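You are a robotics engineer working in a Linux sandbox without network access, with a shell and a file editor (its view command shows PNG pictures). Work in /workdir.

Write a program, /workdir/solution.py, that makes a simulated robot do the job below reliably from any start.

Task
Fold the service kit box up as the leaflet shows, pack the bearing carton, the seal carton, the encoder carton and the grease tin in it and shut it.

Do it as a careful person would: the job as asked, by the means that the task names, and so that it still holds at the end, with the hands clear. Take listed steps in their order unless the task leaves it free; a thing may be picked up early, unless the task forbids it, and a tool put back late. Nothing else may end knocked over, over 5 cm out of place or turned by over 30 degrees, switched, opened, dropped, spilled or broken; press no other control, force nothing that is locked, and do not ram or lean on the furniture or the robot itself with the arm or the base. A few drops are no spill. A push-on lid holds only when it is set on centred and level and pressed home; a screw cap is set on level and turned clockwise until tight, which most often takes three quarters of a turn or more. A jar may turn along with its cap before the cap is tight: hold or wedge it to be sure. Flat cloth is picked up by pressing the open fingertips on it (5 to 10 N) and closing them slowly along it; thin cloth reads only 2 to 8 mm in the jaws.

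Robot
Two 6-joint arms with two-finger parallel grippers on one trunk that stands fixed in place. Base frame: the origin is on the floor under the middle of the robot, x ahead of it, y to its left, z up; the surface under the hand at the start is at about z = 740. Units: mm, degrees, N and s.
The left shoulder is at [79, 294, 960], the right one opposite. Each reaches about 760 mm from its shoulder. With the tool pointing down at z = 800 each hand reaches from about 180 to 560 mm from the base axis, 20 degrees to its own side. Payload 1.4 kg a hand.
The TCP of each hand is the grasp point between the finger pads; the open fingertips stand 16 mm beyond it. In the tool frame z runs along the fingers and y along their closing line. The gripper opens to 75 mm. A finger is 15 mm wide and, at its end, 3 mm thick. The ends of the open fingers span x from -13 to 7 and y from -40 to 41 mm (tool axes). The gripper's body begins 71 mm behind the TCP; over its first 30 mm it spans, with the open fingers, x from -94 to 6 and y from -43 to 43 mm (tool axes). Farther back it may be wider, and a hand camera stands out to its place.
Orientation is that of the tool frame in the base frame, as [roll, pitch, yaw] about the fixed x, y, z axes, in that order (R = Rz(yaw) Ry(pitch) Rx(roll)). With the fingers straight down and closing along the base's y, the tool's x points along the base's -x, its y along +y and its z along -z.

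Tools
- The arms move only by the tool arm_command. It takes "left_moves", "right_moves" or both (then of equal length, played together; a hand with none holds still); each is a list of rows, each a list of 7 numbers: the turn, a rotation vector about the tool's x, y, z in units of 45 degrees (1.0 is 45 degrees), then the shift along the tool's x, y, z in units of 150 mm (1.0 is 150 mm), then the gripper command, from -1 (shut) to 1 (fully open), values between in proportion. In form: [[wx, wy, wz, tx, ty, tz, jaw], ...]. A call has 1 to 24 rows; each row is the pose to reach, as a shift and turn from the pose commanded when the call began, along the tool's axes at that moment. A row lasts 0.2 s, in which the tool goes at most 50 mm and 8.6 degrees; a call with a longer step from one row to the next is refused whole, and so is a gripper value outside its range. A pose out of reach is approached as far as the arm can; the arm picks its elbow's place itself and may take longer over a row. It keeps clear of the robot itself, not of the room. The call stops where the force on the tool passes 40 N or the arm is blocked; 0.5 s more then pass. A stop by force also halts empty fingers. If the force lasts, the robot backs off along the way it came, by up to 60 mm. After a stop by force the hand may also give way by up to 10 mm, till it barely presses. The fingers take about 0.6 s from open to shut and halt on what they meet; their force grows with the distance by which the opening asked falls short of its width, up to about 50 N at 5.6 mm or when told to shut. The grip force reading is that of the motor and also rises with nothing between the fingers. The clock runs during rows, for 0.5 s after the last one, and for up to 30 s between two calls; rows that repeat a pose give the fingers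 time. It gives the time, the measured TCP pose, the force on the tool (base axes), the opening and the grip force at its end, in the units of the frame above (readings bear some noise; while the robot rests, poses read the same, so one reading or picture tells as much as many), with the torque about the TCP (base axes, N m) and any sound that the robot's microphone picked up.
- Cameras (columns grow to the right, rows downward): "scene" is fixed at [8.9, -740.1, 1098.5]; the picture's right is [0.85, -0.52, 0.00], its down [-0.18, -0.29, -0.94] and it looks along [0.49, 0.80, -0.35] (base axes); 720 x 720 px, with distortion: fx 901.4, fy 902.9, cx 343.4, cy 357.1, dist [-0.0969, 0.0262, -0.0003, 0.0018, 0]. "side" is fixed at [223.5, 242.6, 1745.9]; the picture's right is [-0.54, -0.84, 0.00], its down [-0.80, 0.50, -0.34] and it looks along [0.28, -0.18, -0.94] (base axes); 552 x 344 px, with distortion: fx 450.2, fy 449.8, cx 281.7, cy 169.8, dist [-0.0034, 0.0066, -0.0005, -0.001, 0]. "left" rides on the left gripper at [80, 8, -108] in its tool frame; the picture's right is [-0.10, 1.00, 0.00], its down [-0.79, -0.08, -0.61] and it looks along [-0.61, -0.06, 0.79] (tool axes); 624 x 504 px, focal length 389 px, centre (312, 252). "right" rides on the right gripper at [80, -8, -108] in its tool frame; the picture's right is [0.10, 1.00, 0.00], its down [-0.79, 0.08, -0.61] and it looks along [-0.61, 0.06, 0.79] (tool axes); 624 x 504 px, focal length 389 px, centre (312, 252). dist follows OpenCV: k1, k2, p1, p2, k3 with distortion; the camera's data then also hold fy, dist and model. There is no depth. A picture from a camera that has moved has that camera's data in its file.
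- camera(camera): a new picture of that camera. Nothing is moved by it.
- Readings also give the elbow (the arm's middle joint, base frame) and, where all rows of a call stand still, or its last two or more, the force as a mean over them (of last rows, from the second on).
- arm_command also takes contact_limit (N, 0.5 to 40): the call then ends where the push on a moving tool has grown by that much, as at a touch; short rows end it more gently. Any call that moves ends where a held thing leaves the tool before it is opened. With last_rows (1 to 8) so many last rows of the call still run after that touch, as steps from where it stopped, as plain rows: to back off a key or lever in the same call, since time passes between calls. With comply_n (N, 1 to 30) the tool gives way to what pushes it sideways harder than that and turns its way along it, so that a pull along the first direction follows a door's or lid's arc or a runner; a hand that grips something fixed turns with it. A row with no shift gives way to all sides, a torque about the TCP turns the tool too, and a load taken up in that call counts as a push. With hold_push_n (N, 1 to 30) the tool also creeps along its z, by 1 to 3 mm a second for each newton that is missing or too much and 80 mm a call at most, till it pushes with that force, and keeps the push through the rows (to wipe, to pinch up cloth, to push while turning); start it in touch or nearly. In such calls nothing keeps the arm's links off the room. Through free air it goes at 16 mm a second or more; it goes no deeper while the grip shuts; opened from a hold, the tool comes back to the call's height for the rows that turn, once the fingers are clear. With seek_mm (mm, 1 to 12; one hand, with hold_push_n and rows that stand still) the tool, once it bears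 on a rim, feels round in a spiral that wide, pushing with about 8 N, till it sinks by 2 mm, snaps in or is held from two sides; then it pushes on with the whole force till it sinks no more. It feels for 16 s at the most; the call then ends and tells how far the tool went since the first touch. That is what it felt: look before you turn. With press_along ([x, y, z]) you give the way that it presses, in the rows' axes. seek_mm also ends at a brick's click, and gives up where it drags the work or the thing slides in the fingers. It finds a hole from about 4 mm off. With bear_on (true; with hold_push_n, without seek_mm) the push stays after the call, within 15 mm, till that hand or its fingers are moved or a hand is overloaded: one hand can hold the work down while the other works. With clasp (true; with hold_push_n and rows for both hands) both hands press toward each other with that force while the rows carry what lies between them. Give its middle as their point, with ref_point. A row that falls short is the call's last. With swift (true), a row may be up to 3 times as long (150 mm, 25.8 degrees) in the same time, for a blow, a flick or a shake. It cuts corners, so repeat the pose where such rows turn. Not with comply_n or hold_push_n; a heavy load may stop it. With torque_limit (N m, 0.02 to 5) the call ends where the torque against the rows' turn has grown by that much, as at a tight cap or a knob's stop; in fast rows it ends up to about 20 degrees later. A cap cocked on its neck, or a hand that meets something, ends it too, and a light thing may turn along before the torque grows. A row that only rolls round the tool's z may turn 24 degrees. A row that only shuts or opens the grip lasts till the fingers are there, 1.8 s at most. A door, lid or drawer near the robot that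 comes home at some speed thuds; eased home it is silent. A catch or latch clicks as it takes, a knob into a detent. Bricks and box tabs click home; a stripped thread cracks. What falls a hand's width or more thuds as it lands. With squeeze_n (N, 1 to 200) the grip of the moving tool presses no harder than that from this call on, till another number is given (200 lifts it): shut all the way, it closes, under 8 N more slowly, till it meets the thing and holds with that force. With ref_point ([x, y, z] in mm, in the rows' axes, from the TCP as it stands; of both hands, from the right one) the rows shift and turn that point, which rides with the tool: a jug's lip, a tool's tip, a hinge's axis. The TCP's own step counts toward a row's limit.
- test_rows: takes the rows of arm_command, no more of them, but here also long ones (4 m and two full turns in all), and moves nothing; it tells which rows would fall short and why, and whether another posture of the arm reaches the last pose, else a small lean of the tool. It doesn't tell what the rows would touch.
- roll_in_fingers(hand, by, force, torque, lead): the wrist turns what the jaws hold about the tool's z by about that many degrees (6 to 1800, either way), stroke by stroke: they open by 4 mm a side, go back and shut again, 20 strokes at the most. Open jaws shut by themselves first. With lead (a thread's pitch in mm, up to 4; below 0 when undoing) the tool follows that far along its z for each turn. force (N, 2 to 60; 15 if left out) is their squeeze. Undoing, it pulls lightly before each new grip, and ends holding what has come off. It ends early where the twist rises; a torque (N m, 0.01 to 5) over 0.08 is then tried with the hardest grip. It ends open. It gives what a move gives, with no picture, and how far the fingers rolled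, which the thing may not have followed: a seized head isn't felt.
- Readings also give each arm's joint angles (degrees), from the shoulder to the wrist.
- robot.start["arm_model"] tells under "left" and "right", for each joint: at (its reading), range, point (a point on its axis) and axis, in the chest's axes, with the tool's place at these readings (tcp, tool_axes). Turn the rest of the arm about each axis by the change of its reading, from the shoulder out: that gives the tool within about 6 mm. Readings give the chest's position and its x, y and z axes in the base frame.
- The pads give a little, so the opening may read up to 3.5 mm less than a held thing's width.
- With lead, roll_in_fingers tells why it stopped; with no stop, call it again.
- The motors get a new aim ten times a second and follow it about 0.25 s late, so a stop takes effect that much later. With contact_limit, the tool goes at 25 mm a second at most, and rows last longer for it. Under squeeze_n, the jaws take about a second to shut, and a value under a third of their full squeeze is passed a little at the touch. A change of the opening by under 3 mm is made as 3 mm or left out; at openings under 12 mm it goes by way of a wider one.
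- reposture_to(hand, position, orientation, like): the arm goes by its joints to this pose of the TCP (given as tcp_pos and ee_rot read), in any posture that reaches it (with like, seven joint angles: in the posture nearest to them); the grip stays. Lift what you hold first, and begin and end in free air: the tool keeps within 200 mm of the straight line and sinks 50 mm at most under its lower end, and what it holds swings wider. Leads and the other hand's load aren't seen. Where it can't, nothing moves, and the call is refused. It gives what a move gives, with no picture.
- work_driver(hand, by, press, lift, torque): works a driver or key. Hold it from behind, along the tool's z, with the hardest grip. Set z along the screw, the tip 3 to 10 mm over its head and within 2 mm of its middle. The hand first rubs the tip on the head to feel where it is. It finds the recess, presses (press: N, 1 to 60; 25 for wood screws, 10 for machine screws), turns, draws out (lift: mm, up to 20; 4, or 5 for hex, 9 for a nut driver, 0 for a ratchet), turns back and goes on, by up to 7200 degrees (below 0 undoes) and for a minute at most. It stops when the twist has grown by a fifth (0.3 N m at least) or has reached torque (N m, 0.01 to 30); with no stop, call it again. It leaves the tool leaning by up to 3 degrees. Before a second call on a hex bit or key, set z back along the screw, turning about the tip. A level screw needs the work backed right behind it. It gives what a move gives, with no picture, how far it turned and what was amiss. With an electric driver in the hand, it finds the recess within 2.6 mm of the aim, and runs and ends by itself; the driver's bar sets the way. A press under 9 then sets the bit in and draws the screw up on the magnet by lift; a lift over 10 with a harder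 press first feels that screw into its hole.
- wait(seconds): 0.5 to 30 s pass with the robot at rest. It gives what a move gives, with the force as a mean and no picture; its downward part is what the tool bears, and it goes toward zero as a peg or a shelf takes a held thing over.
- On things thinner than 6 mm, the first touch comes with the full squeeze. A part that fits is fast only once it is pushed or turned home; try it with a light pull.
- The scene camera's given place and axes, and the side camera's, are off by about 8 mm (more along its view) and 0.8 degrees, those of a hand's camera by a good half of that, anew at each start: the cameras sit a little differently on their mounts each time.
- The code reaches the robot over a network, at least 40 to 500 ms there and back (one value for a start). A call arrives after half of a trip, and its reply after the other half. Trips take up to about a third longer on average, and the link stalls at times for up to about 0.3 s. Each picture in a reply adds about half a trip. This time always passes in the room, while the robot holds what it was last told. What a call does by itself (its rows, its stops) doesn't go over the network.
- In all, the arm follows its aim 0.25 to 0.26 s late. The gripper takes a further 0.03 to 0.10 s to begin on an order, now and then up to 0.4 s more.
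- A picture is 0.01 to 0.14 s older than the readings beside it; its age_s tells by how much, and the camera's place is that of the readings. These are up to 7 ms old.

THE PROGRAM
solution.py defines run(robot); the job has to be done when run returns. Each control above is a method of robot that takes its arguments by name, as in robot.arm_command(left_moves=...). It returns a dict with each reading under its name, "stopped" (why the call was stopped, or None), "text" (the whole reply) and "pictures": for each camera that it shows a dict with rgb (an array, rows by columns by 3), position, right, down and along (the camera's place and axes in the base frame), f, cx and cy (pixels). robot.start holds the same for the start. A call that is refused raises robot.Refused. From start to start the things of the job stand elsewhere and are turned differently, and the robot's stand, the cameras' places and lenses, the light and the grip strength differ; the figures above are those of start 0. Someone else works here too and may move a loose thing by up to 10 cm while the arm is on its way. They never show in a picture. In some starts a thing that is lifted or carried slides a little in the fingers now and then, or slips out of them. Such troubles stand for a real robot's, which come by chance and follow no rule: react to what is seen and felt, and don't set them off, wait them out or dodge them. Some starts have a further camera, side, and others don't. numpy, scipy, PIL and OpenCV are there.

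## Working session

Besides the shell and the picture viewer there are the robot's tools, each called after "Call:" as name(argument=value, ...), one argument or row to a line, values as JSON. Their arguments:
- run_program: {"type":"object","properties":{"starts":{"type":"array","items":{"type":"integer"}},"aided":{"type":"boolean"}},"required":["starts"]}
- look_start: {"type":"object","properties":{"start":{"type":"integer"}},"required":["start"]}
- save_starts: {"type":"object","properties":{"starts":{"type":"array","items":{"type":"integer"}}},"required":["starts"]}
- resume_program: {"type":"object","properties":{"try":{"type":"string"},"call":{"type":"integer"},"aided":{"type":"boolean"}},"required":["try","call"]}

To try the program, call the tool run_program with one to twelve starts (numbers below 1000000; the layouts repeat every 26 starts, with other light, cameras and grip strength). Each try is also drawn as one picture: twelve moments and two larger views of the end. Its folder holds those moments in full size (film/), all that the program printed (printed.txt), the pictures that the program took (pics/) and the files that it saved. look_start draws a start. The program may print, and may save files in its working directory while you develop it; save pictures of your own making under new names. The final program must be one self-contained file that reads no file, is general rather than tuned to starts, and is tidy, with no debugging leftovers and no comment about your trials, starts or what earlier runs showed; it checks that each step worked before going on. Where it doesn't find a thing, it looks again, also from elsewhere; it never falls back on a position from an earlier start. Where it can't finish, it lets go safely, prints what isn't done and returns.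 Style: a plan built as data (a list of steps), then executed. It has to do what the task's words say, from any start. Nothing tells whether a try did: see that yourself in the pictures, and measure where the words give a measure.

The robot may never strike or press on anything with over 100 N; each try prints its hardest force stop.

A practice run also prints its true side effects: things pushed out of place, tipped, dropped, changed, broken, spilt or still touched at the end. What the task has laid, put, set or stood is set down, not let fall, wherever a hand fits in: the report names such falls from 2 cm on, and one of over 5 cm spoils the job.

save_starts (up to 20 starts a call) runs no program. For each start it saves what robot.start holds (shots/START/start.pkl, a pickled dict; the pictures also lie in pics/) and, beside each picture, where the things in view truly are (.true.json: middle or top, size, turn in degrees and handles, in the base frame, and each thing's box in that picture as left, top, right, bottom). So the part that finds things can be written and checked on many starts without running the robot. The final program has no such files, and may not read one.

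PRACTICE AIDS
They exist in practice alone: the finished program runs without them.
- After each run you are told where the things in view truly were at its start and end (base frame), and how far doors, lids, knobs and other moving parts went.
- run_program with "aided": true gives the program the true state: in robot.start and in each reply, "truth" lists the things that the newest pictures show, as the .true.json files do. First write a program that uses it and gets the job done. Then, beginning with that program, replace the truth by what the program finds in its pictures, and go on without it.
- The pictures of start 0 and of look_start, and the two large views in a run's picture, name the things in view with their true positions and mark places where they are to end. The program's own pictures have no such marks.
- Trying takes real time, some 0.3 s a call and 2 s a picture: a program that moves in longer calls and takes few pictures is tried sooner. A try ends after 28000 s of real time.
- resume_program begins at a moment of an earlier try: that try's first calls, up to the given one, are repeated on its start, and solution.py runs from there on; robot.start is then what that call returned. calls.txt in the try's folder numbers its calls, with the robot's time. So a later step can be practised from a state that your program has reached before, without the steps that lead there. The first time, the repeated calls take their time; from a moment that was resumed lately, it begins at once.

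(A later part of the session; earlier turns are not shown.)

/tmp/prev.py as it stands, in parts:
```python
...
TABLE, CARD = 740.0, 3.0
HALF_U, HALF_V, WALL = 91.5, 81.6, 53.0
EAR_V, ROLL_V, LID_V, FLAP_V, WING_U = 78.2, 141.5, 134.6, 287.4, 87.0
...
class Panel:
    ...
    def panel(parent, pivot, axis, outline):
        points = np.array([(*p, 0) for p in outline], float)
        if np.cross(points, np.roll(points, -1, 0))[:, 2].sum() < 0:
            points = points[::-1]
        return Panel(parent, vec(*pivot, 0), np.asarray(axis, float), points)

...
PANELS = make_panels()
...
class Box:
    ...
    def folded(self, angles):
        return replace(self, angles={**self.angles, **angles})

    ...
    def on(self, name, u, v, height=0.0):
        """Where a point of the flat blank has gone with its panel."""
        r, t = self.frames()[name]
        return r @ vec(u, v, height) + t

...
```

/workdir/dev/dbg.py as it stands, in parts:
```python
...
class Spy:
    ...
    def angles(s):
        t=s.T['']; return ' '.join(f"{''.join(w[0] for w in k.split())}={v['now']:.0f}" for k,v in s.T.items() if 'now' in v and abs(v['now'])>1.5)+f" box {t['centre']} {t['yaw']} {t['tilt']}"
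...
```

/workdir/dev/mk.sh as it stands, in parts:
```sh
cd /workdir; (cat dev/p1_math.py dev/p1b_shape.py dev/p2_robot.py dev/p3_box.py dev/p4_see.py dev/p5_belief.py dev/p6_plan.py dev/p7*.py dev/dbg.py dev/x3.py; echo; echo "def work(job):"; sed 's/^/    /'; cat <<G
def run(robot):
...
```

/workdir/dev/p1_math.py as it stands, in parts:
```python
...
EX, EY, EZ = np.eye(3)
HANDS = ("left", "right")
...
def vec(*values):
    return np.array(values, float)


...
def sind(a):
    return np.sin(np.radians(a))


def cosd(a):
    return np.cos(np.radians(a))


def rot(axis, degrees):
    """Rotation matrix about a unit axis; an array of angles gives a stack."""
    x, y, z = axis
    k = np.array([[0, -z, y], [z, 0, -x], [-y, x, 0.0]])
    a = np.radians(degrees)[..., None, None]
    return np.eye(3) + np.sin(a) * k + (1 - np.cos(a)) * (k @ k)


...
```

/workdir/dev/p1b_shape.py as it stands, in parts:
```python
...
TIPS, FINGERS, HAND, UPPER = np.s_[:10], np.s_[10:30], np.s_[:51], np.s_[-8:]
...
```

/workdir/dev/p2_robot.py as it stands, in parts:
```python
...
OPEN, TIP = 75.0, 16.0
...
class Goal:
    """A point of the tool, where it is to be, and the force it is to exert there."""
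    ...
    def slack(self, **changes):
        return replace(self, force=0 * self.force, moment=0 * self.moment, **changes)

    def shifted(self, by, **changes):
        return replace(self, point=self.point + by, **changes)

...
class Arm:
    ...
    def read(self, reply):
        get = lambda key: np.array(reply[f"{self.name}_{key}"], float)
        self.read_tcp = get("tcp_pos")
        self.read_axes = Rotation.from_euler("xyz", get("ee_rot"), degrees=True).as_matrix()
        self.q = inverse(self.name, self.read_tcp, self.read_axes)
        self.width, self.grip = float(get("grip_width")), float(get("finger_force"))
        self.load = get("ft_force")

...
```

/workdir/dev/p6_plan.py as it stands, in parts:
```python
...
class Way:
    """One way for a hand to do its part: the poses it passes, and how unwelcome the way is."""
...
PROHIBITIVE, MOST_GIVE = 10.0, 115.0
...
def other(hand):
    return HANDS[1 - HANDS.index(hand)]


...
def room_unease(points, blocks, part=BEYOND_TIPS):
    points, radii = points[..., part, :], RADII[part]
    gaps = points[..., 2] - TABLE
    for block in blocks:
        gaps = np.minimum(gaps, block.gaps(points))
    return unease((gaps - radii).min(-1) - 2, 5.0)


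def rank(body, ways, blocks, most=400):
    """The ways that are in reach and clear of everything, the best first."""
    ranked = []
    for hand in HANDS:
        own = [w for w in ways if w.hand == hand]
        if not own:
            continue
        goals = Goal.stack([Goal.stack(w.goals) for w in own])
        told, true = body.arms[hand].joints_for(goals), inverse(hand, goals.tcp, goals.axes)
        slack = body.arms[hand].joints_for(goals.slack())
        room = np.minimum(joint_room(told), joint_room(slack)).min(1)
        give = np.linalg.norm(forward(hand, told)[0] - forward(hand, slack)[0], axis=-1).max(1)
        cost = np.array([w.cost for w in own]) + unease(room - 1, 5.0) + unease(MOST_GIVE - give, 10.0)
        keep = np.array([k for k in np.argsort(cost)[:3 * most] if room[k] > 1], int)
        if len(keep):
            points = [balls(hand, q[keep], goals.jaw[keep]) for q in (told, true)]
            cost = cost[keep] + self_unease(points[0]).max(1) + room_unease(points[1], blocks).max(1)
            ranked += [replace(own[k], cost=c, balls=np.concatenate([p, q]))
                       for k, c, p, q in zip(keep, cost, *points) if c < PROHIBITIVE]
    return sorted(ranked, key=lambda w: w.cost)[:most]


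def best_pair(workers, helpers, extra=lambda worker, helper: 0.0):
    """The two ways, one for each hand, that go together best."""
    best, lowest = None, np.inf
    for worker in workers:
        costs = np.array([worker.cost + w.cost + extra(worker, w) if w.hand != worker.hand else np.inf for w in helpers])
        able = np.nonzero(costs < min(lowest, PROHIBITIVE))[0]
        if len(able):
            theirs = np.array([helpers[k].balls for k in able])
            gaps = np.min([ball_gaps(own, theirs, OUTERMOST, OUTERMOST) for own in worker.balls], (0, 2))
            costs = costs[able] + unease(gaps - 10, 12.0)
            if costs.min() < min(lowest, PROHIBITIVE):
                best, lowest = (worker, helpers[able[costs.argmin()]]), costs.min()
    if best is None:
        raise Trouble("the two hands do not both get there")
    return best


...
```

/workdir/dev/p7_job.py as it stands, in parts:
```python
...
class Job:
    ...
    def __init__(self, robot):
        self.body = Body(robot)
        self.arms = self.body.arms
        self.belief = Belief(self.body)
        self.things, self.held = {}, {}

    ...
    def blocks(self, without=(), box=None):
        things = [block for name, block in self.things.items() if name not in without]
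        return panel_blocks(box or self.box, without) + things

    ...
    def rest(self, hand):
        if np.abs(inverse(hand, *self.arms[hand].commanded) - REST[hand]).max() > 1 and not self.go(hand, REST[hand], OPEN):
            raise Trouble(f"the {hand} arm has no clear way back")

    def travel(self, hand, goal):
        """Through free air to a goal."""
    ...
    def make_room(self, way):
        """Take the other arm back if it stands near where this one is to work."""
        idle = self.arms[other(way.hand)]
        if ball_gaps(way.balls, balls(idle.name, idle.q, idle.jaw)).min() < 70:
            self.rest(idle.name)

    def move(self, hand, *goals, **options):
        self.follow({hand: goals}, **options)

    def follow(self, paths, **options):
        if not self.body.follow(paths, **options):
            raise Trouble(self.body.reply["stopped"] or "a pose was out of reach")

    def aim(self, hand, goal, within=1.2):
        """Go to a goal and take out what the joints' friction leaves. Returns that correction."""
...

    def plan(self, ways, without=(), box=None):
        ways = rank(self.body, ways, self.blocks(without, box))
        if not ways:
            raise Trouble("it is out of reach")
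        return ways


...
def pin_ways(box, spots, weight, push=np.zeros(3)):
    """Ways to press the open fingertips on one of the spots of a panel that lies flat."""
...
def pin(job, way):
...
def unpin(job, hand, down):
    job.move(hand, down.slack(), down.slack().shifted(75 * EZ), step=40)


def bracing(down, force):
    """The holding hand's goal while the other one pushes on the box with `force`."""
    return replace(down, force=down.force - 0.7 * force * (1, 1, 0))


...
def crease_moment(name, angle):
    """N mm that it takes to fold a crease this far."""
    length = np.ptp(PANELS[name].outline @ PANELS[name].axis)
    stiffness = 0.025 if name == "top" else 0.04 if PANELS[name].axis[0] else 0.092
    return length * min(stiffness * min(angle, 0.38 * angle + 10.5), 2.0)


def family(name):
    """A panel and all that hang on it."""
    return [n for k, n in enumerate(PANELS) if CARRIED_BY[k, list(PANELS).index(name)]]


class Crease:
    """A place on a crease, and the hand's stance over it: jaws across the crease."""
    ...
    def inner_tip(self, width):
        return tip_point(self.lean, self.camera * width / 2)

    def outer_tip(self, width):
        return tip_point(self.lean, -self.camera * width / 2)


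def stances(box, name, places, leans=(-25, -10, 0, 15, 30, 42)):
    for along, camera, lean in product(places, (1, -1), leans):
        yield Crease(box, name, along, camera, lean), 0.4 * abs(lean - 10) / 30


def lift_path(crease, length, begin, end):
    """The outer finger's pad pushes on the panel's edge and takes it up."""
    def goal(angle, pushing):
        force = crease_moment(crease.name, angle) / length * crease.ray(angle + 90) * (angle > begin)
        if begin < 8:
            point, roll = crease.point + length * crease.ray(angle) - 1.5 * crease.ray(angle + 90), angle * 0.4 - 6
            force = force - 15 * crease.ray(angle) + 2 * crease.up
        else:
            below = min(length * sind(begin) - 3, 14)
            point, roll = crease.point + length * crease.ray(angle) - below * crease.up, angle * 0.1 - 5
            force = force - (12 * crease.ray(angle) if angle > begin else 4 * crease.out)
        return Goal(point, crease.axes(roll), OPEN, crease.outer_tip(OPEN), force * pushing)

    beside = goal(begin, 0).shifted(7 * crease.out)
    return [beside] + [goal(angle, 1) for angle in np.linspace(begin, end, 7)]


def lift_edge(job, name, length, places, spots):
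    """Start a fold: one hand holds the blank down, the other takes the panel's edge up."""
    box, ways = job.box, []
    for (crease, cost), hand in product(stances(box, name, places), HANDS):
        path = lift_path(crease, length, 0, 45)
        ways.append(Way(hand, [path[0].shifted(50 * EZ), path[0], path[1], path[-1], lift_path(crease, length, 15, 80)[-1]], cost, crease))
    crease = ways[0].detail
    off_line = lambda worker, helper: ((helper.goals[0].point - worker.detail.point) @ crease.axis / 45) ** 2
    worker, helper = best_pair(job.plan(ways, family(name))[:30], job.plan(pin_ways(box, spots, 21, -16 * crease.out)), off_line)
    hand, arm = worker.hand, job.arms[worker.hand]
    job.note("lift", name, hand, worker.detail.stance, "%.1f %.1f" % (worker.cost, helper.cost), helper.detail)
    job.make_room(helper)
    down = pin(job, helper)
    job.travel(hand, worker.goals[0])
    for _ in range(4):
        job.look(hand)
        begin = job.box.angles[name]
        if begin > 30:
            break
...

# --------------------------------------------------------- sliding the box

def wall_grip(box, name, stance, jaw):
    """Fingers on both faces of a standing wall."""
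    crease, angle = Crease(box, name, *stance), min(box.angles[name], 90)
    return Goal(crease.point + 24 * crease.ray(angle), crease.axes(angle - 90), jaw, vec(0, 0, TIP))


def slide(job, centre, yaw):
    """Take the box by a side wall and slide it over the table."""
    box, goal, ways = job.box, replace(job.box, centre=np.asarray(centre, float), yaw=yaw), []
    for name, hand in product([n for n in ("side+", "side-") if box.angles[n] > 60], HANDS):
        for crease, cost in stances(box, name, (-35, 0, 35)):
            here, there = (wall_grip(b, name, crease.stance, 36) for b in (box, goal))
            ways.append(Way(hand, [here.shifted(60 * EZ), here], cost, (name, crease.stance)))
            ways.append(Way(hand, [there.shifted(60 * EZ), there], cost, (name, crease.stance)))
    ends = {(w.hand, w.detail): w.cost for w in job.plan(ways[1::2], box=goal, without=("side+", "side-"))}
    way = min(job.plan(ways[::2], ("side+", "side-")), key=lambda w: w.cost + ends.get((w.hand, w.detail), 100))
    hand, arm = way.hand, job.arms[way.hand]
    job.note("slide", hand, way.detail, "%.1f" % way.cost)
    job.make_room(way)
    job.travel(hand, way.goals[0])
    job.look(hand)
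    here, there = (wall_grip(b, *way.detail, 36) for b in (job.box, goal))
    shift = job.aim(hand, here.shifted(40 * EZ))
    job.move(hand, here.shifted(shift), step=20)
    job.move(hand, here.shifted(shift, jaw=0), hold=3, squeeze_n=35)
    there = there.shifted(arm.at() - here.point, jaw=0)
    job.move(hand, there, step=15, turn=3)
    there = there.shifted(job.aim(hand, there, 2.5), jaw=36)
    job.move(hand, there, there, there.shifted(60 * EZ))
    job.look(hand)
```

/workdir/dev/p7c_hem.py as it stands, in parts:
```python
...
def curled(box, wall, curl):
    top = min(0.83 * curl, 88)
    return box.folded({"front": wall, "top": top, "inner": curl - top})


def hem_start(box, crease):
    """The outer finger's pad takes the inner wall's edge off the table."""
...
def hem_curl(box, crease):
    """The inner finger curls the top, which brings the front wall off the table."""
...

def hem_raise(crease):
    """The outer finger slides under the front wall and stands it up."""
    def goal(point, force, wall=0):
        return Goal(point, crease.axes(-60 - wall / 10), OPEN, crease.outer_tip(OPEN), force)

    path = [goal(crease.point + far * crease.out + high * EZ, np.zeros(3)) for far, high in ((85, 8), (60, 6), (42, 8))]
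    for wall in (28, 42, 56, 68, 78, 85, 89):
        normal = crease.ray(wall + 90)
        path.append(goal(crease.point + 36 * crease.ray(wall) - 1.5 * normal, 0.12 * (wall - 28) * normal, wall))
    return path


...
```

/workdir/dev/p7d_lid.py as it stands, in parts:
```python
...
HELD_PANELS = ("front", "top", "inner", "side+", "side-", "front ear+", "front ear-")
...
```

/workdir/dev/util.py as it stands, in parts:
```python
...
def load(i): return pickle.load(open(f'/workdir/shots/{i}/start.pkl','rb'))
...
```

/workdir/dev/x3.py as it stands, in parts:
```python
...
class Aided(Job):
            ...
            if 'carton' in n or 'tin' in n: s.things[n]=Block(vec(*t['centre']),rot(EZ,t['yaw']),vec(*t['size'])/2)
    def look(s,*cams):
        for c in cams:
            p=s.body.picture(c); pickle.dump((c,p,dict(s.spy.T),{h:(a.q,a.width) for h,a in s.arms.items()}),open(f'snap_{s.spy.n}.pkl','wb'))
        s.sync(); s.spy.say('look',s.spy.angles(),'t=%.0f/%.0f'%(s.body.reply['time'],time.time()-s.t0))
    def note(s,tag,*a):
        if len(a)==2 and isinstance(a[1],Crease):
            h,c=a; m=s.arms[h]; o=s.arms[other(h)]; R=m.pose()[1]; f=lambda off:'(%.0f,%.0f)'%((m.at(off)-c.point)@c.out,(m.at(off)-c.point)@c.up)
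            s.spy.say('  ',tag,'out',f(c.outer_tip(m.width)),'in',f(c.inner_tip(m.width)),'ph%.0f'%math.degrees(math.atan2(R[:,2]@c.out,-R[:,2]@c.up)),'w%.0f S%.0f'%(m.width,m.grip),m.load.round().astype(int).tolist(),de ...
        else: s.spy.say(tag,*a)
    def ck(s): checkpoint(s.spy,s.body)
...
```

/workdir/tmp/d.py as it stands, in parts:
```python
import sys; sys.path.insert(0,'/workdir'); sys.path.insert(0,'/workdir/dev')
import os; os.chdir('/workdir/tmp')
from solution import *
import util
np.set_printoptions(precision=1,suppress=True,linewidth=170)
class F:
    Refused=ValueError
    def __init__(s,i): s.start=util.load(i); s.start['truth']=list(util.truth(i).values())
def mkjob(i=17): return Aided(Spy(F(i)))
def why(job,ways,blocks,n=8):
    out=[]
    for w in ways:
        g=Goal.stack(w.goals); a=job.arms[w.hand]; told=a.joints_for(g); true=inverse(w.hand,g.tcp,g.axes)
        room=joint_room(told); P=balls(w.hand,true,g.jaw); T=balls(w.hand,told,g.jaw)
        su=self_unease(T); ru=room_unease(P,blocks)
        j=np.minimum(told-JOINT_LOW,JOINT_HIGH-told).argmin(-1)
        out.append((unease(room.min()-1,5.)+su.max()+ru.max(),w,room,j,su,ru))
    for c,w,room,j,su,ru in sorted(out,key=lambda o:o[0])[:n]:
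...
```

View /workdir/tmp/s.png

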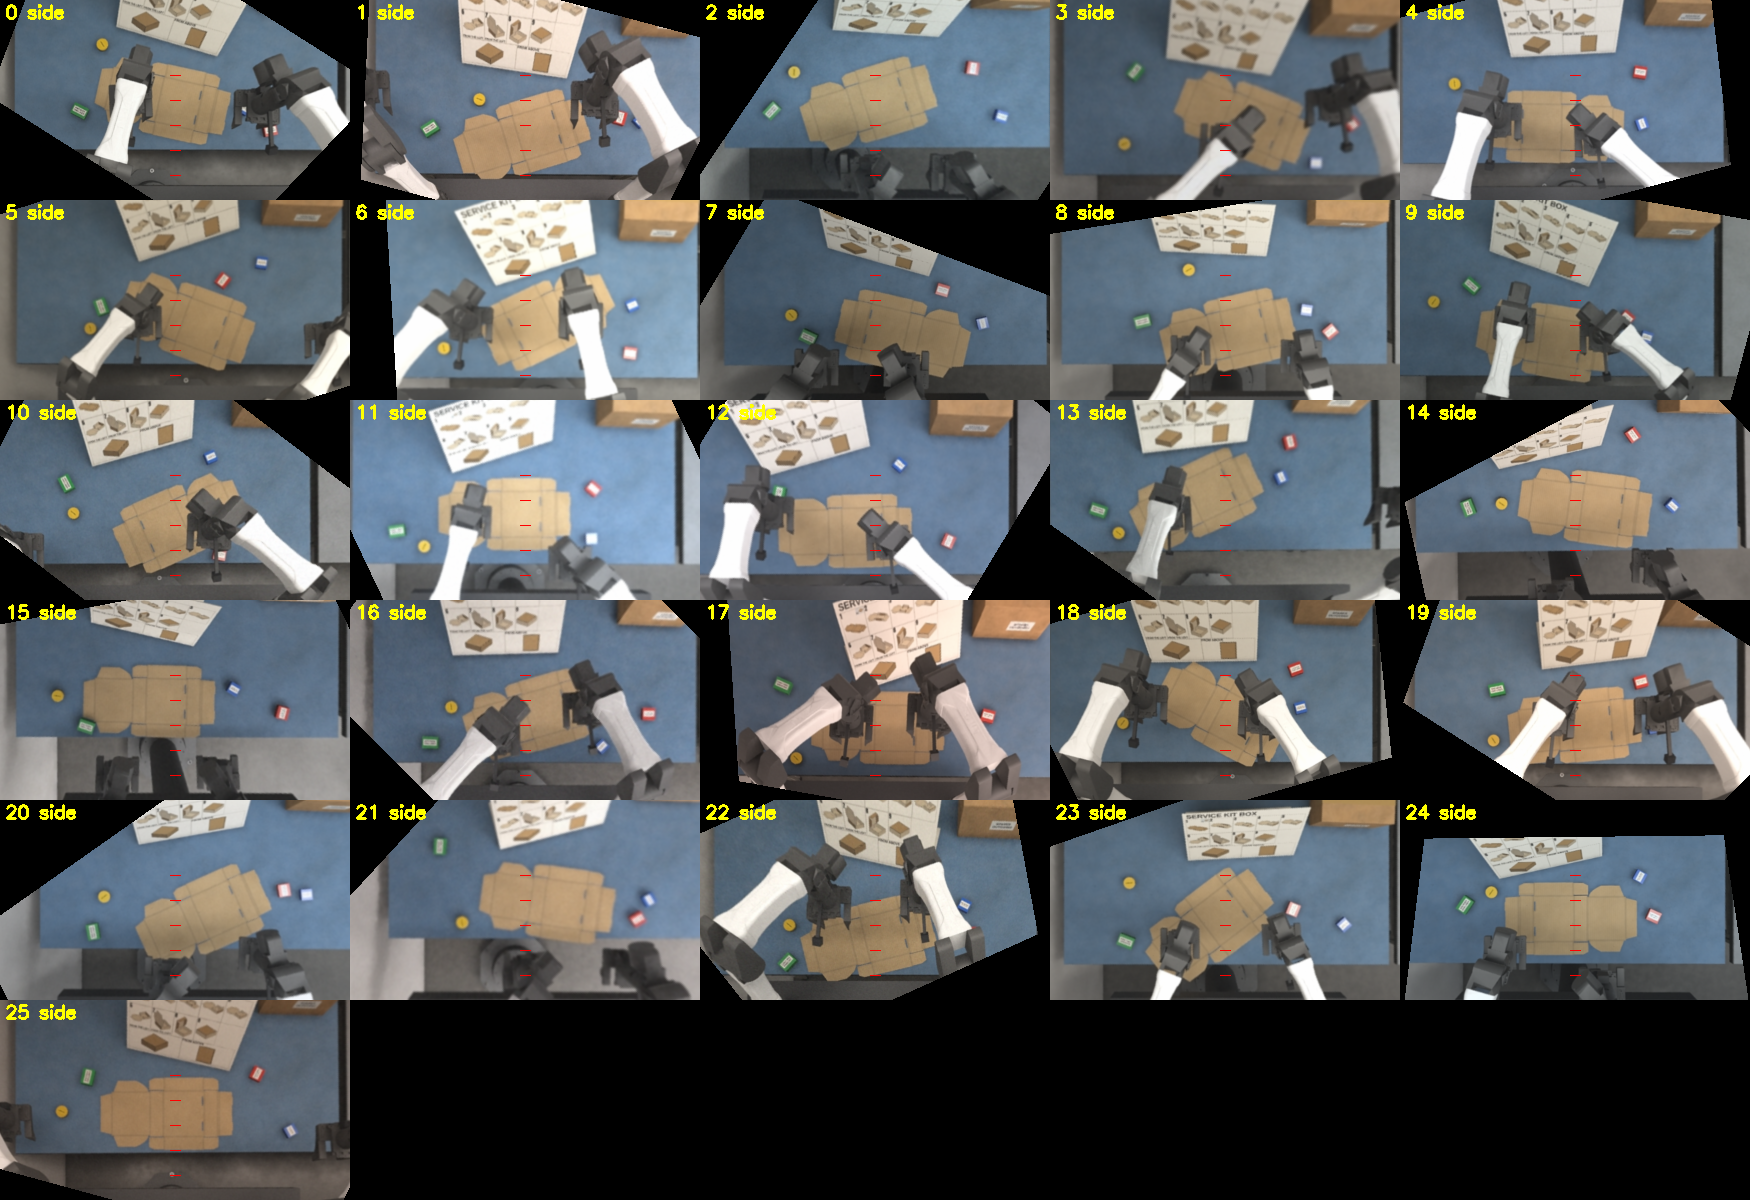

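```bash
cd /workdir; mkdir -p old; cp dev/p7* dev/p6_plan.py old/; python3 - <<'E'
s=open('dev/p6_plan.py').read()
s=s.replace('''def rank(body, ways, blocks, most=400):''','''def off_table(points, edge):
    """Whether a fingertip that is to bear on the table is beyond its edge."""
    return ((points[..., TIPS, 2] < TABLE + 8) & (points[..., TIPS, 0] < edge + 4)).any((-1, -2))


def rank(body, ways, blocks, edge, most=400):''')
s=s.replace('''room_unease(points[1], blocks).max(1)
''','''room_unease(points[1], blocks).max(1)
            cost += PROHIBITIVE * off_table(points[1], edge)
''')
s=s.replace('''                best, lowest = (worker, helpers[able[costs.argmin()]]), costs.min()
''','''                helper, lowest = helpers[able[costs.argmin()]], costs.min()
                best = replace(worker, cost=lowest - helper.cost), helper
''')
open('dev/p6_plan.py','w').write(s)

s=open('dev/p7_job.py').read()
s=s.replace("self.things, self.held = {}, {}","self.things, self.held, self.edge = {}, {}, 0.0")
s=s.replace('''    def plan(self, ways, without=(), box=None):
        ways = rank(self.body, ways, self.blocks(without, box))''','''    def plan(self, ways, box, without=()):
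        ways = rank(self.body, ways, self.blocks(without, box), self.edge)''')
a=s.index('def stances(')
head=s[:a]
body='''def stances(box, name, places, leans=(-25, -10, 0, 15, 30, 42)):
    for along, camera, lean in product(places, (1, -1), leans):
        yield Crease(box, name, along, camera, lean), 0.4 * abs(lean - 10) / 30


def flap_of(name):
    """How far a panel's edge is from its crease, and the places along the crease where it can be worked."""
    return {"side": (WALL, (-55, -28, 0, 28, 55)), "wing": (43.8, (205, 228, 250)), "flap": (44.4, (-30, 0, 30))}[name[:4]]


# -------------------------------------------- starting a fold with two hands

def lift_path(crease, begin, end):
    """The outer finger's pad pushes on the panel's edge and takes it up."""
    length = flap_of(crease.name)[0]

    def goal(angle, pushing):
        force = crease_moment(crease.name, angle) / length * crease.ray(angle + 90) * (angle > begin)
        if begin < 8:
            point, roll = crease.point + length * crease.ray(angle) - 1.5 * crease.ray(angle + 90), angle * 0.4 - 6
            force = force - 15 * crease.ray(angle) + 2 * crease.up
        else:
            below = min(length * sind(begin) - 3, 14)
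            point, roll = crease.point + length * crease.ray(angle) - below * crease.up, angle * 0.1 - 5
            force = force - (12 * crease.ray(angle) if angle > begin else 4 * crease.out)
        return Goal(point, crease.axes(roll), OPEN, crease.outer_tip(OPEN), force * pushing)

    beside = goal(begin, 0).shifted(7 * crease.out)
    return [beside] + [goal(angle, 1) for angle in np.linspace(begin, end, 7)]


def lift_ways(job, box, name):
    ways = []
    for (crease, cost), hand in product(stances(box, name, flap_of(name)[1]), HANDS):
        path = lift_path(crease, 0, 55)
        ways.append(Way(hand, [path[0].shifted(50 * EZ), path[0], path[1], path[-1], lift_path(crease, 15, 80)[-1]], cost, crease))
    spots = [(-np.sign(PANELS[name].pivot[0]) * u, v) for u in (15, 65) for v in (-55, -20, 20, 55)]
    off_line = lambda worker, helper: ((helper.goals[0].point - worker.detail.point) @ crease.axis / 45) ** 2
    return best_pair(job.plan(ways, box, family(name))[:30], job.plan(pin_ways(box, spots, 21, -16 * crease.out), box), off_line)


def lift_edge(job, worker, helper):
    """One hand holds the blank down, the other takes the panel's edge up."""
    hand, name = worker.hand, worker.detail.name
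    job.note("lift", name, hand, worker.detail.stance, "%.1f %.1f" % (worker.cost, helper.cost), helper.detail)
    job.make_room(helper)
    down = pin(job, helper)
    job.travel(hand, worker.goals[0])
    job.look(hand)
    for _ in range(5):
        begin, crease = job.box.angles[name], Crease(job.box, name, *worker.detail.stance)
        if begin > 30:
            break
        beside, *path = lift_path(crease, begin, 55 if begin < 8 else 80)
        shift = job.aim(hand, beside.shifted(6 * EZ)) * (1, 1, 0)
        weight = -4 * EZ * (begin < 8)
        touch = path[0].shifted(shift, force=weight - 3 * crease.out)
        job.move(hand, beside.shifted(shift, force=weight), touch, step=8)
        job.note("touch", hand, crease)
        path = [replace(path[0], force=path[0].force * (1, 1, 0) + weight)] + path
        job.follow({hand: [g.shifted(shift) for g in path], helper.hand: [bracing(down, g.force) for g in path]}, step=25)
        job.note("up", hand, crease)
        job.follow({hand: [path[-1].slack(), replace(worker.goals[0], point=beside.point + 45 * EZ + 10 * crease.out)], helper.hand: [down]}, step=45)
        job.look(hand, {name: (begin - 5, 90)})
    unpin(job, helper.hand, down)


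# --------------------------------------------- starting a fold with one hand

def over_foot(crease, foot, height, roll=0.0):
    return Goal(foot + height * crease.up, crease.axes(roll), OPEN, crease.inner_tip(OPEN))


def pinch_path(crease, inside, begin, weight=27.0):
    """The inner finger stands on the parent panel. The outer one is squeezed to the panel's
    edge and takes it up as the hand rolls."""
    length, foot, path = flap_of(crease.name)[0], crease.point - inside * crease.out + CARD / 2 * crease.up, []
    below = min(length * sind(begin), 12)
    for angle in np.arange(begin, 90, 6):
        span = crease.point + length * crease.ray(angle) - CARD / 2 * crease.ray(angle + 90) - foot
        width = math.sqrt(span @ span - below ** 2)
        roll = math.degrees(math.atan2(span @ crease.up, span @ crease.out) - math.atan2(below, width))
        lift = crease_moment(crease.name, angle - 0.7 * begin) / length * crease.ray(angle + 90)
        if roll < (32 if begin < 8 else 45):
            path.append(Goal(foot, crease.axes(roll), 0, crease.inner_tip(width), -weight * crease.up, np.cross(span, lift) / 1000))
    return [replace(path[0], moment=np.cross(12 * crease.out, path[0].force) / 1000)] + path[1:]


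def pinch_ways(job, box, name):
    (length, places), ways = flap_of(name), []
    for (crease, cost), hand in product(stances(box, name, places), HANDS):
        path = [replace(g, jaw=length + 20) for g in pinch_path(crease, OPEN - length - 7, 10)]
        ways.append(Way(hand, [over_foot(crease, path[0].point, h, -2.3) for h in (70, 0)] + [path[0], path[1], path[-1]], cost, crease))
    return job.plan(ways, box, family(name))[:1]


def pinch_up(job, way):
    hand, arm, name = way.hand, job.arms[way.hand], way.detail.name
    length = flap_of(name)[0]
    job.note("pinch", name, hand, way.detail.stance, "%.1f" % way.cost)
    job.make_room(way)
    job.travel(hand, way.goals[0])
    job.look(hand)
    for _ in range(5):
        begin, crease = job.box.angles[name], Crease(job.box, name, *way.detail.stance)
        if begin > 30:
            break
        foot = pinch_path(crease, OPEN - length * cosd(begin) - 7, begin)[0].point
        shift = job.aim(hand, over_foot(crease, foot, 8 + length * sind(begin), -2.3)) * (1, 1, 0)
        stand = over_foot(crease, foot + shift, 0, -2.3)
        both = replace(stand, force=-13 * crease.up, moment=np.cross(30 * crease.out, -13 * crease.up) / 1000)
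        job.move(hand, stand, both, step=12)
        job.move(hand, replace(both, jaw=0, offset=crease.inner_tip(OPEN - 6)), hold=2, squeeze_n=5)
        job.note("touch", hand, crease)
        path = pinch_path(crease, arm.width - length * cosd(begin), begin)
        shift = (arm.at(crease.inner_tip(arm.width)) - path[0].point) * (1, 1, 0)
        path = [g.shifted(shift) for g in path]
        job.move(hand, path[0])
        job.move(hand, *path, turn=8, step=45, squeeze_n=18)
        job.note("roll", hand, crease)
        foot = arm.at(crease.inner_tip(arm.width))
        job.move(hand, replace(over_foot(crease, foot, 0, 15), force=-5 * crease.up), over_foot(crease, foot, 8), over_foot(crease, foot, 70))
        job.look(hand, {name: (begin - 5, 80)})


# ---------------------------------------------------------- setting a crease

SPRING_BACK = 0.65  # the share of a fold beyond its elastic part that stays


def overfold(rest):
    """How far a crease has to go for it to spring back to `rest`."""
    return rest / SPRING_BACK + 17


def fold_path(crease, inside, begin, end):
    """The inner finger stands on the parent panel. The jaws close on the panel, first on its edge and then
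    on its outer face, so that their opening sets its angle."""
    length, foot, path = flap_of(crease.name)[0], crease.point - inside * crease.out + CARD / 2 * crease.up, []
    for angle in np.linspace(begin, end, 9):
        roll = np.interp(angle, (begin, max(begin + 35, 110), 150, 172), (0, 38, 38, 30))
        line, face = crease.ray(roll), crease.ray(angle - 90)
        width = ((crease.point - foot) @ face + CARD / 2) / (line @ face) + 1.5 * sind(roll)
        if angle - roll < 90:
            width = (crease.point + length * crease.ray(angle) + CARD / 2 * face - foot) @ line
        width, pull = min(width, OPEN), 3 + crease_moment(crease.name, angle) / 80 * (angle > 100)
        path.append(Goal(foot, crease.axes(roll), width - 1.5, crease.inner_tip(width), -20 * crease.up - pull * crease.out))
    return path


def reach_in(name, angle):
    """How far inside the crease the inner finger can stand while the outer one clears the panel's edge."""
    return min(OPEN - 8 - flap_of(name)[0] * cosd(angle), 48)


def fold_ways(job, box, name):
    ways = []
    for (crease, cost), hand in product(stances(box, name, flap_of(name)[1]), HANDS):
        first, last = (fold_path(crease, reach_in(name, begin), begin, 150) for begin in (35, 75))
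        ways.append(Way(hand, [over_foot(crease, first[0].point, 70), first[0], first[-1], last[0], last[-1]], cost, crease))
    return job.plan(ways, box, family(name))[:1]


def fold_over(job, way, rest):
    """Fold a panel that has been started far enough for it to stay at `rest`."""
    hand, arm, name, end = way.hand, job.arms[way.hand], way.detail.name, overfold(rest)
    job.note("fold", name, hand, way.detail.stance, "%.1f" % way.cost)
    job.make_room(way)
    job.travel(hand, way.goals[0])
    job.look(hand)
    for _ in range(4):
        begin, crease = job.box.angles[name], Crease(job.box, name, *way.detail.stance)
        if begin > rest - 4:
            break
        inside = reach_in(name, begin)
        until = end if inside > 42 else min(end, 135)
        foot = fold_path(crease, inside, begin, until)[0].point
        shift = job.aim(hand, over_foot(crease, foot, flap_of(name)[0] * sind(begin) + 8)) * (1, 1, 0)
        stand = over_foot(crease, foot + shift, 0)
        job.move(hand, stand, replace(stand, force=-10 * crease.up), step=15, hold=1)
        landed = arm.at(stand.offset)
        path = fold_path(crease, (crease.point - landed) @ crease.out, begin, until)
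        path = [g.shifted(crease.axis * ((landed - g.point) @ crease.axis)) for g in path]
        job.note("stand", hand, crease)
        job.move(hand, path[0], *path, hold=3, squeeze_n=30)
        job.note("to %.0f w%.1f" % (until, path[-1].jaw), hand, crease)
        back = [replace(g, force=g.force * share) for g, share in zip(path[-2::-2], (0.9, 0.7, 0.5))]
        foot = path[0].point
        job.move(hand, *back, replace(over_foot(crease, foot, 0), force=-4 * crease.up),
                 *(over_foot(crease, foot + 6 * crease.out, height) for height in (10, 75)))
        job.look(hand, {name: (begin - 5, 110)})
        if until == end:
            end = min(end + 0.8 * (rest - job.box.angles[name]) / SPRING_BACK, 172)
'''
open('dev/p7_job.py','w').write(head+body)

open('dev/p7b_twist.py','w').write('''

# ----------------------------------------------------------------- the ears

def twist_goal(box, name, grip, angle, jaw):
    """The fingers come down along the crease and lie on both faces of the ear."""
    camera, lean = grip
    crease = Crease(box, name, 119 * np.sign(PANELS[name].outline[0, 0]))
    down, ray = -np.sign(crease.axis[2]) * crease.axis, crease.ray(angle)
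    axes = np.column_stack([camera * ray, camera * np.cross(down, ray), down]) @ rot(EY, -lean)
    return Goal(crease.point + 40 * ray, axes, jaw, vec(0, 0, TIP))


def twist_ways(job, box, name):
    side, ways = PANELS[name].parent, []
    for ahead, tilt, camera, lean in product((0, 25), (0, 8, 16), (1, -1), (-30, -15, 0, 15, 30)):
        begin, held = box.angles[name] + ahead, box.folded({side: box.angles[side] + tilt})
        goals = [twist_goal(held, name, (camera, lean), angle, jaw)
                 for angle, jaw in ((begin, 45 + ahead), (max(begin, 45), 3), (90, 26), (115, 3), (overfold(92), 3))]
        goals += [goals[0].shifted(65 * EZ), goals[2].shifted(65 * EZ)]
        ways += [Way(hand, goals, ahead / 60 + tilt / 30 + abs(lean) / 60, (name, (camera, lean), tilt, ahead)) for hand in HANDS]
    spots = [(u, -np.sign(PANELS[name].pivot[1]) * v) for u in (-45, 0, 45) for v in (30, 110, 160)]
    afar = lambda worker, helper: np.linalg.norm(helper.goals[0].point - worker.goals[2].point) / 300
    return best_pair(job.plan(ways, box, [name])[:20], job.plan(pin_ways(box, spots, 14), box), afar)


def turn_in(job, worker, helper, rest):
    """Pinch an ear and twist it in, while the other hand holds the box down."""
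    hand, (name, grip, tilt, ahead), end = worker.hand, worker.detail, overfold(rest)
    side = PANELS[name].parent
    job.note("twist", hand, worker.detail, "%.1f %.1f" % (worker.cost, helper.cost), helper.detail)
    job.make_room(helper)
    down = pin(job, helper)
    job.travel(hand, worker.goals[-2])
    job.look(hand)
    for _ in range(3):
        box = job.box
        if box.angles[name] > rest - 5:
            break
        ahead *= box.angles[name] < 45
        begin, held = box.angles[name] + ahead, box.folded({side: box.angles[side] + tilt})
        at = lambda angle, jaw: twist_goal(held, name, grip, angle, jaw)
        loose = lambda angle, jaw: replace(at(angle, jaw), point=twist_goal(box, name, grip, angle, jaw).point)
        astride = loose(begin, 45 + ahead)
        shift = job.aim(hand, astride.shifted(34 * EZ))
        job.move(hand, astride.shifted(shift), step=15)
        job.move(hand, astride.shifted(shift, jaw=0), hold=3, squeeze_n=30)
        job.note("  pinched", job.arms[hand].width)
        job.move(hand, *[at(angle, 0) for angle in np.linspace(begin, end, int(end - begin) // 8 + 1)], turn=8.4, hold=12)
        job.note("  twisted", job.arms[hand].width, job.arms[hand].load.round(), job.spy.angles())
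        job.move(hand, *[at(angle, 0) for angle in np.linspace(end, rest + 18, 7)], turn=8.4)
        job.move(hand, at(rest + 18, 26), at(rest + 18, 26), loose(rest, 26), loose(rest, 26).shifted(65 * EZ))
        job.look(hand, {name: (-10, 115), side: (box.angles[side] - 6, 95)})
        end += min(0.8 * (rest - job.box.angles[name]) / SPRING_BACK, 8)
    unpin(job, helper.hand, down)
''')

s=open('dev/p7c_hem.py').read()
a=s.index('def hem_raise(')
s=s[:a]+'''def floor_pins(job, box, across):
    spots = list(product(np.add(across, (-20, 0, 20)), (15, 30, 45)))
    return job.plan(pin_ways(box, spots, 23, 17 * box.axes[:, 1]), box)


def behind(worker, helper):
    return (helper.detail[1] / 45) ** 2 + ((helper.detail[0] - worker.detail.stance[0]) / 40) ** 2


def curl_ways(job, box):
    ways = []
    for (crease, cost), hand in product(stances(box, "front", (-15, 0, 15), (-20, -8, 8, 20, 32)), HANDS):
        start = hem_start(box, crease)
        ways.append(Way(hand, [start[0].shifted(60 * EZ), start[0], start[-1], hem_curl(box, crease)[-1]], cost, crease))
    return best_pair(job.plan(ways, box, family("front"))[:30], floor_pins(job, box, 0), behind)


def curl_front(job, worker, helper):
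    """Get the front wall off the table."""
    hand = worker.hand
    job.note("curl", hand, worker.detail.stance, "%.1f %.1f" % (worker.cost, helper.cost), helper.detail)
    job.make_room(helper)
    down = pin(job, helper)
    job.travel(hand, worker.goals[0])
    job.look(hand)
    for _ in range(6):
        box = job.box
        crease = Crease(box, "front", *worker.detail.stance)
        if box.angles["front"] > 16:
            break
        if box.on("inner", 0, -192.2)[2] < TABLE + 15:
            beside, *path = hem_start(box, crease)
            shift = job.aim(hand, beside.shifted(6 * EZ)) * (1, 1, 0)
            job.move(hand, beside.shifted(shift, force=-4 * EZ), path[0].shifted(shift, force=-4 * EZ - 3 * crease.out), step=8)
            braced(job, hand, [replace(path[0], force=path[0].force - 4 * EZ)] + path, shift, down, step=25)
            away = [path[-1].slack().shifted(15 * crease.out), worker.goals[0].shifted(10 * crease.out)]
        else:
            beside, *path = hem_curl(box, crease)
            job.move(hand, beside.shifted(50 * EZ))
            braced(job, hand, path, job.aim(hand, beside), down, step=20, hold=3)
            away = [path[-1].slack().shifted(85 * crease.out + 10 * EZ)]
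        job.note("", hand, crease)
        job.follow({hand: away, helper.hand: [down]}, step=45)
        job.look(hand, {"front": (0, 50), "top": (0, 60)})
    unpin(job, helper.hand, down)


def braced(job, hand, path, shift, down, **options):
    """One hand works while the other one holds against it. Returns how far the first falls short."""
    job.follow({hand: [g.shifted(shift) for g in path], other(hand): [bracing(down, g.force) for g in path]}, **options)
    return path[-1].point - job.arms[hand].at(path[-1].offset)


HEM_BACKING, HEM_LEVER, LATCH_LEAN = 30.0, 26.0, -30.0


def hem_raise(crease):
    """The outer finger slides under the front wall and stands it up."""
    def goal(point, force, wall=0):
        return Goal(point, crease.axes(-60 - wall / 10), OPEN, crease.outer_tip(OPEN), force)

    path = [goal(crease.point + far * crease.out + high * EZ, np.zeros(3)) for far, high in ((85, 8), (60, 6), (42, 8))]
    for wall in (28, 42, 56, 68, 78, 85, 88):
        normal = crease.ray(wall + 90)
        lever = np.interp(wall, (28, 78), (36, HEM_BACKING))
        path.append(goal(crease.point + lever * crease.ray(wall) - 1.5 * normal, 0.14 * (wall - 28) * normal, wall))
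    return path


def hem_close(box, crease):
    """The outer fingertip stays where it backs the front wall. The hand rolls about it
    and the jaws close, so that the inner one takes the inner wall round."""
    outer, path = crease.point + HEM_BACKING * EZ + 2.5 * crease.out, []
    for curl in (36, 55, 75, 95, 115, 135, 155, 172):
        inner = curled(box, 88, curl).on("inner", crease.stance[0], -ROLL_V - HEM_LEVER, -1.5)
        span = inner - outer
        press = max(crease_moment("top", 0.8 * curl - 28) / 33, crease_moment("inner", curl - 88) / HEM_LEVER) * crease.ray(178 + curl)
        backing = (270 - np.cross(inner - crease.point, press) @ crease.axis) / HEM_BACKING
        width, roll = np.linalg.norm(span), min(-math.degrees(math.atan2(span[2], -span @ crease.out)), 0)
        path.append(Goal(outer, crease.axes(roll), width - 2, crease.outer_tip(width), press - backing * crease.out, np.cross(span, press) / 1000))
    return path


def hem_latch(box, crease, jaw, press=0.0):
    """The hand leans over till its body bears on the wall's top."""
    leaning = Crease(box, "front", crease.stance[0], crease.camera, LATCH_LEAN)
    tips, heel = vec(-5, 0, TIP), vec(-94, 0, -71)
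    lever = leaning.axes(0) @ (heel - tips)
    return Goal(crease.point + (WALL + 3 - lever[2]) * EZ - 3.5 * crease.out, leaning.axes(0), jaw, tips,
                -press * EZ, np.cross(lever, -press * EZ) / 1000)


def roll_ways(job, box):
    ways = []
    for camera, lean, hand in product((1, -1), (-20, -8, 8, 20, 32), HANDS):
        crease = Crease(box, "front", -40 * camera, camera, lean)
        up, close, latch = hem_raise(crease), hem_close(box, crease), hem_latch(box, crease, 40)
        goals = [up[0].shifted(25 * EZ + 30 * crease.out), up[0], up[-1], close[3], close[-1], hem_latch(box, crease, 10, 30), latch.shifted(70 * EZ)]
        ways.append(Way(hand, goals, abs(lean) / 60, crease))
    return best_pair(job.plan(ways, box, HELD_PANELS), floor_pins(job, box, [[-30], [30]]), behind)


def roll_front(job, worker, helper):
    """Stand the front wall up, roll its inner wall in over the ears, and press the tabs home."""
    hand = worker.hand
    job.note("roll", hand, worker.detail.stance, "%.1f %.1f" % (worker.cost, helper.cost), helper.detail)
    job.make_room(helper)
    down = pin(job, helper)
    job.travel(hand, worker.goals[0])
    job.look(hand)
    box = job.box
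    crease = Crease(box, "front", *worker.detail.stance)
    path = hem_raise(crease)
    shift = job.aim(hand, path[0])
    for goal in path[2:]:
        shift = shift + 0.6 * braced(job, hand, [goal], shift, down, step=20)
        job.note("", hand, crease)
    job.ck()
    for goal in hem_close(box, crease):
        shift = shift + 0.5 * braced(job, hand, [goal], shift, down, step=15, hold=1, squeeze_n=45) * (1, 1, 0)
        job.look("side")
        job.note("w%.0f" % goal.jaw, hand, crease)
    job.ck()
    job.follow({hand: [goal.slack(jaw=14).shifted(shift), hem_latch(box, crease, 14).shifted(shift + 6 * EZ)], helper.hand: [down]})
    job.note("leant", hand, crease)
    job.move(hand, hem_latch(box, crease, 0).shifted(shift + 6 * EZ), hold=5, squeeze_n=9)
    job.body.sounds.clear()
    for press in (10, 20, 26, 30, 34):
        job.move(hand, hem_latch(box, crease, 0, press).shifted(shift * (1, 1, 0)), hold=2)
        job.look("side")
        job.note("p%d" % press, hand, crease)
        if job.body.sounds.count("click") > 1:
            break
    free = hem_latch(box, crease, 40).shifted(shift)
    job.move(hand, replace(free, jaw=0), free, free, free.shifted(70 * EZ))
    unpin(job, helper.hand, down)
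    job.look(hand)
'''
s=s.replace("product(np.add(across, (-20, 0, 20)), (15, 30, 45))","product(np.add(across, (-20, 0, 20)).ravel(), (15, 30, 45))")
open('dev/p7c_hem.py','w').write(s)

open('dev/p7f_slide.py','w').write('''

# --------------------------------------------------------- sliding the box

def wall_grip(box, name, stance, jaw):
    """Fingers on both faces of a standing wall."""
    crease, angle = Crease(box, name, *stance), min(box.angles[name], 90)
    return Goal(crease.point + 24 * crease.ray(angle), crease.axes(angle - 90), jaw, vec(0, 0, TIP))


def slide(job, goal):
    """Take the box by a side wall and slide it over the table."""
    box, ways = job.box, []
    for name, hand in product([n for n in ("side+", "side-") if box.angles[n] > 60], HANDS):
        for crease, cost in stances(box, name, (-35, 0, 35)):
            here, there = (wall_grip(b, name, crease.stance, 36) for b in (box, goal))
            ways.append(Way(hand, [here.shifted(60 * EZ), here], cost, (name, crease.stance)))
            ways.append(Way(hand, [there.shifted(60 * EZ), there], cost, (name, crease.stance)))
    ends = {(w.hand, w.detail): w.cost for w in job.plan(ways[1::2], goal, ("side+", "side-"))}
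    way = min(job.plan(ways[::2], box, ("side+", "side-")), key=lambda w: w.cost + ends.get((w.hand, w.detail), 100))
    hand, arm = way.hand, job.arms[way.hand]
    job.note("slide", hand, way.detail, "%.1f" % way.cost)
    job.make_room(way)
    job.travel(hand, way.goals[0])
    job.look(hand)
    here, there = (wall_grip(b, *way.detail, 36) for b in (job.box, goal))
    shift = job.aim(hand, here.shifted(40 * EZ))
    job.move(hand, here.shifted(shift), step=20)
    job.move(hand, here.shifted(shift, jaw=0), hold=3, squeeze_n=35)
    there = there.shifted(arm.at() - here.point, jaw=0)
    job.move(hand, there, step=15, turn=3)
    there = there.shifted(job.aim(hand, there, 2.5), jaw=36)
    job.move(hand, there, there, there.shifted(60 * EZ))
    job.look(hand)
''')
s=open('dev/x3.py').read()
s=s.replace('''    def look(s,*cams):
        for c in cams:''','''    def look(s,*cams):
        for c in [c for c in cams if isinstance(c,str)]:''')
open('dev/x3.py','w').write(s)
E
cat > tmp/body.txt <<'E'
for n in ('side+','side-'):
    lift_edge(job,*lift_ways(job,job.box,n))
    fold_over(job,*fold_ways(job,job.box,n),88)
    if n=='side+': slide(job,replace(job.box,centre=vec(415,-77),yaw=0))
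    job.ck()
slide(job,replace(job.box,centre=vec(392,-77),yaw=0))
for n in ('front ear+','front ear-','back ear+','back ear-'):
    turn_in(job,*twist_ways(job,job.box,n),91)
job.ck()
curl_front(job,*curl_ways(job,job.box))
job.ck()
roll_front(job,*roll_ways(job,job.box))
job.rest('left'); job.rest('right'); job.look('scene')
job.ck()
E
bash dev/mk.sh < tmp/body.txt; cat > tmp/t.py <<'E'
from d import *
import time
job=mkjob(17); box=job.box
up={'side+':85,'side-':85}; ears={f'{e} ear{m}':90 for e in('front','back') for m in '+-'}
for tag,f,ang,args in (('lift',lift_ways,{},('side+',)),('fold',fold_ways,{},('side+',)),('twist',twist_ways,up,('front ear+',)),('twist',twist_ways,up,('back ear-',)),('curl',curl_ways,{**up,**ears},()),('roll',roll_ways,{**up,**ears,'front':30,'top':36},())):
    t=time.time()
    try: print(tag,[(w.hand,round(w.cost,1),getattr(w.detail,'stance',w.detail)) for w in f(job,box.folded(ang),*args)],'%.1f s'%(time.time()-t))
    except Trouble as e: print(tag,e)
E
cd tmp; OMP_NUM_THREADS=1 python3 t.py
```

```text
lift [('right', np.float64(6.8), (-28, -1, -25)), ('left', np.float64(0.7), (np.float64(-65.0), 55))] 2.8 s
fold it is out of reach
twist [('right', np.float64(1.9), ('front ear+', (1, 15), 8, 0)), ('left', np.float64(0.1), (-45, np.float64(160.0)))] 1.3 s
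twist [('left', np.float64(2.1), ('back ear-', (-1, 0), 16, 25)), ('right', np.float64(0.1), (-45, np.float64(-160.0)))] 1.1 s
curl [('right', np.float64(2.1), (-15, 1, 8)), ('left', np.float64(2.2), (np.int64(-20), 30))] 2.1 s
roll it is out of reach
```

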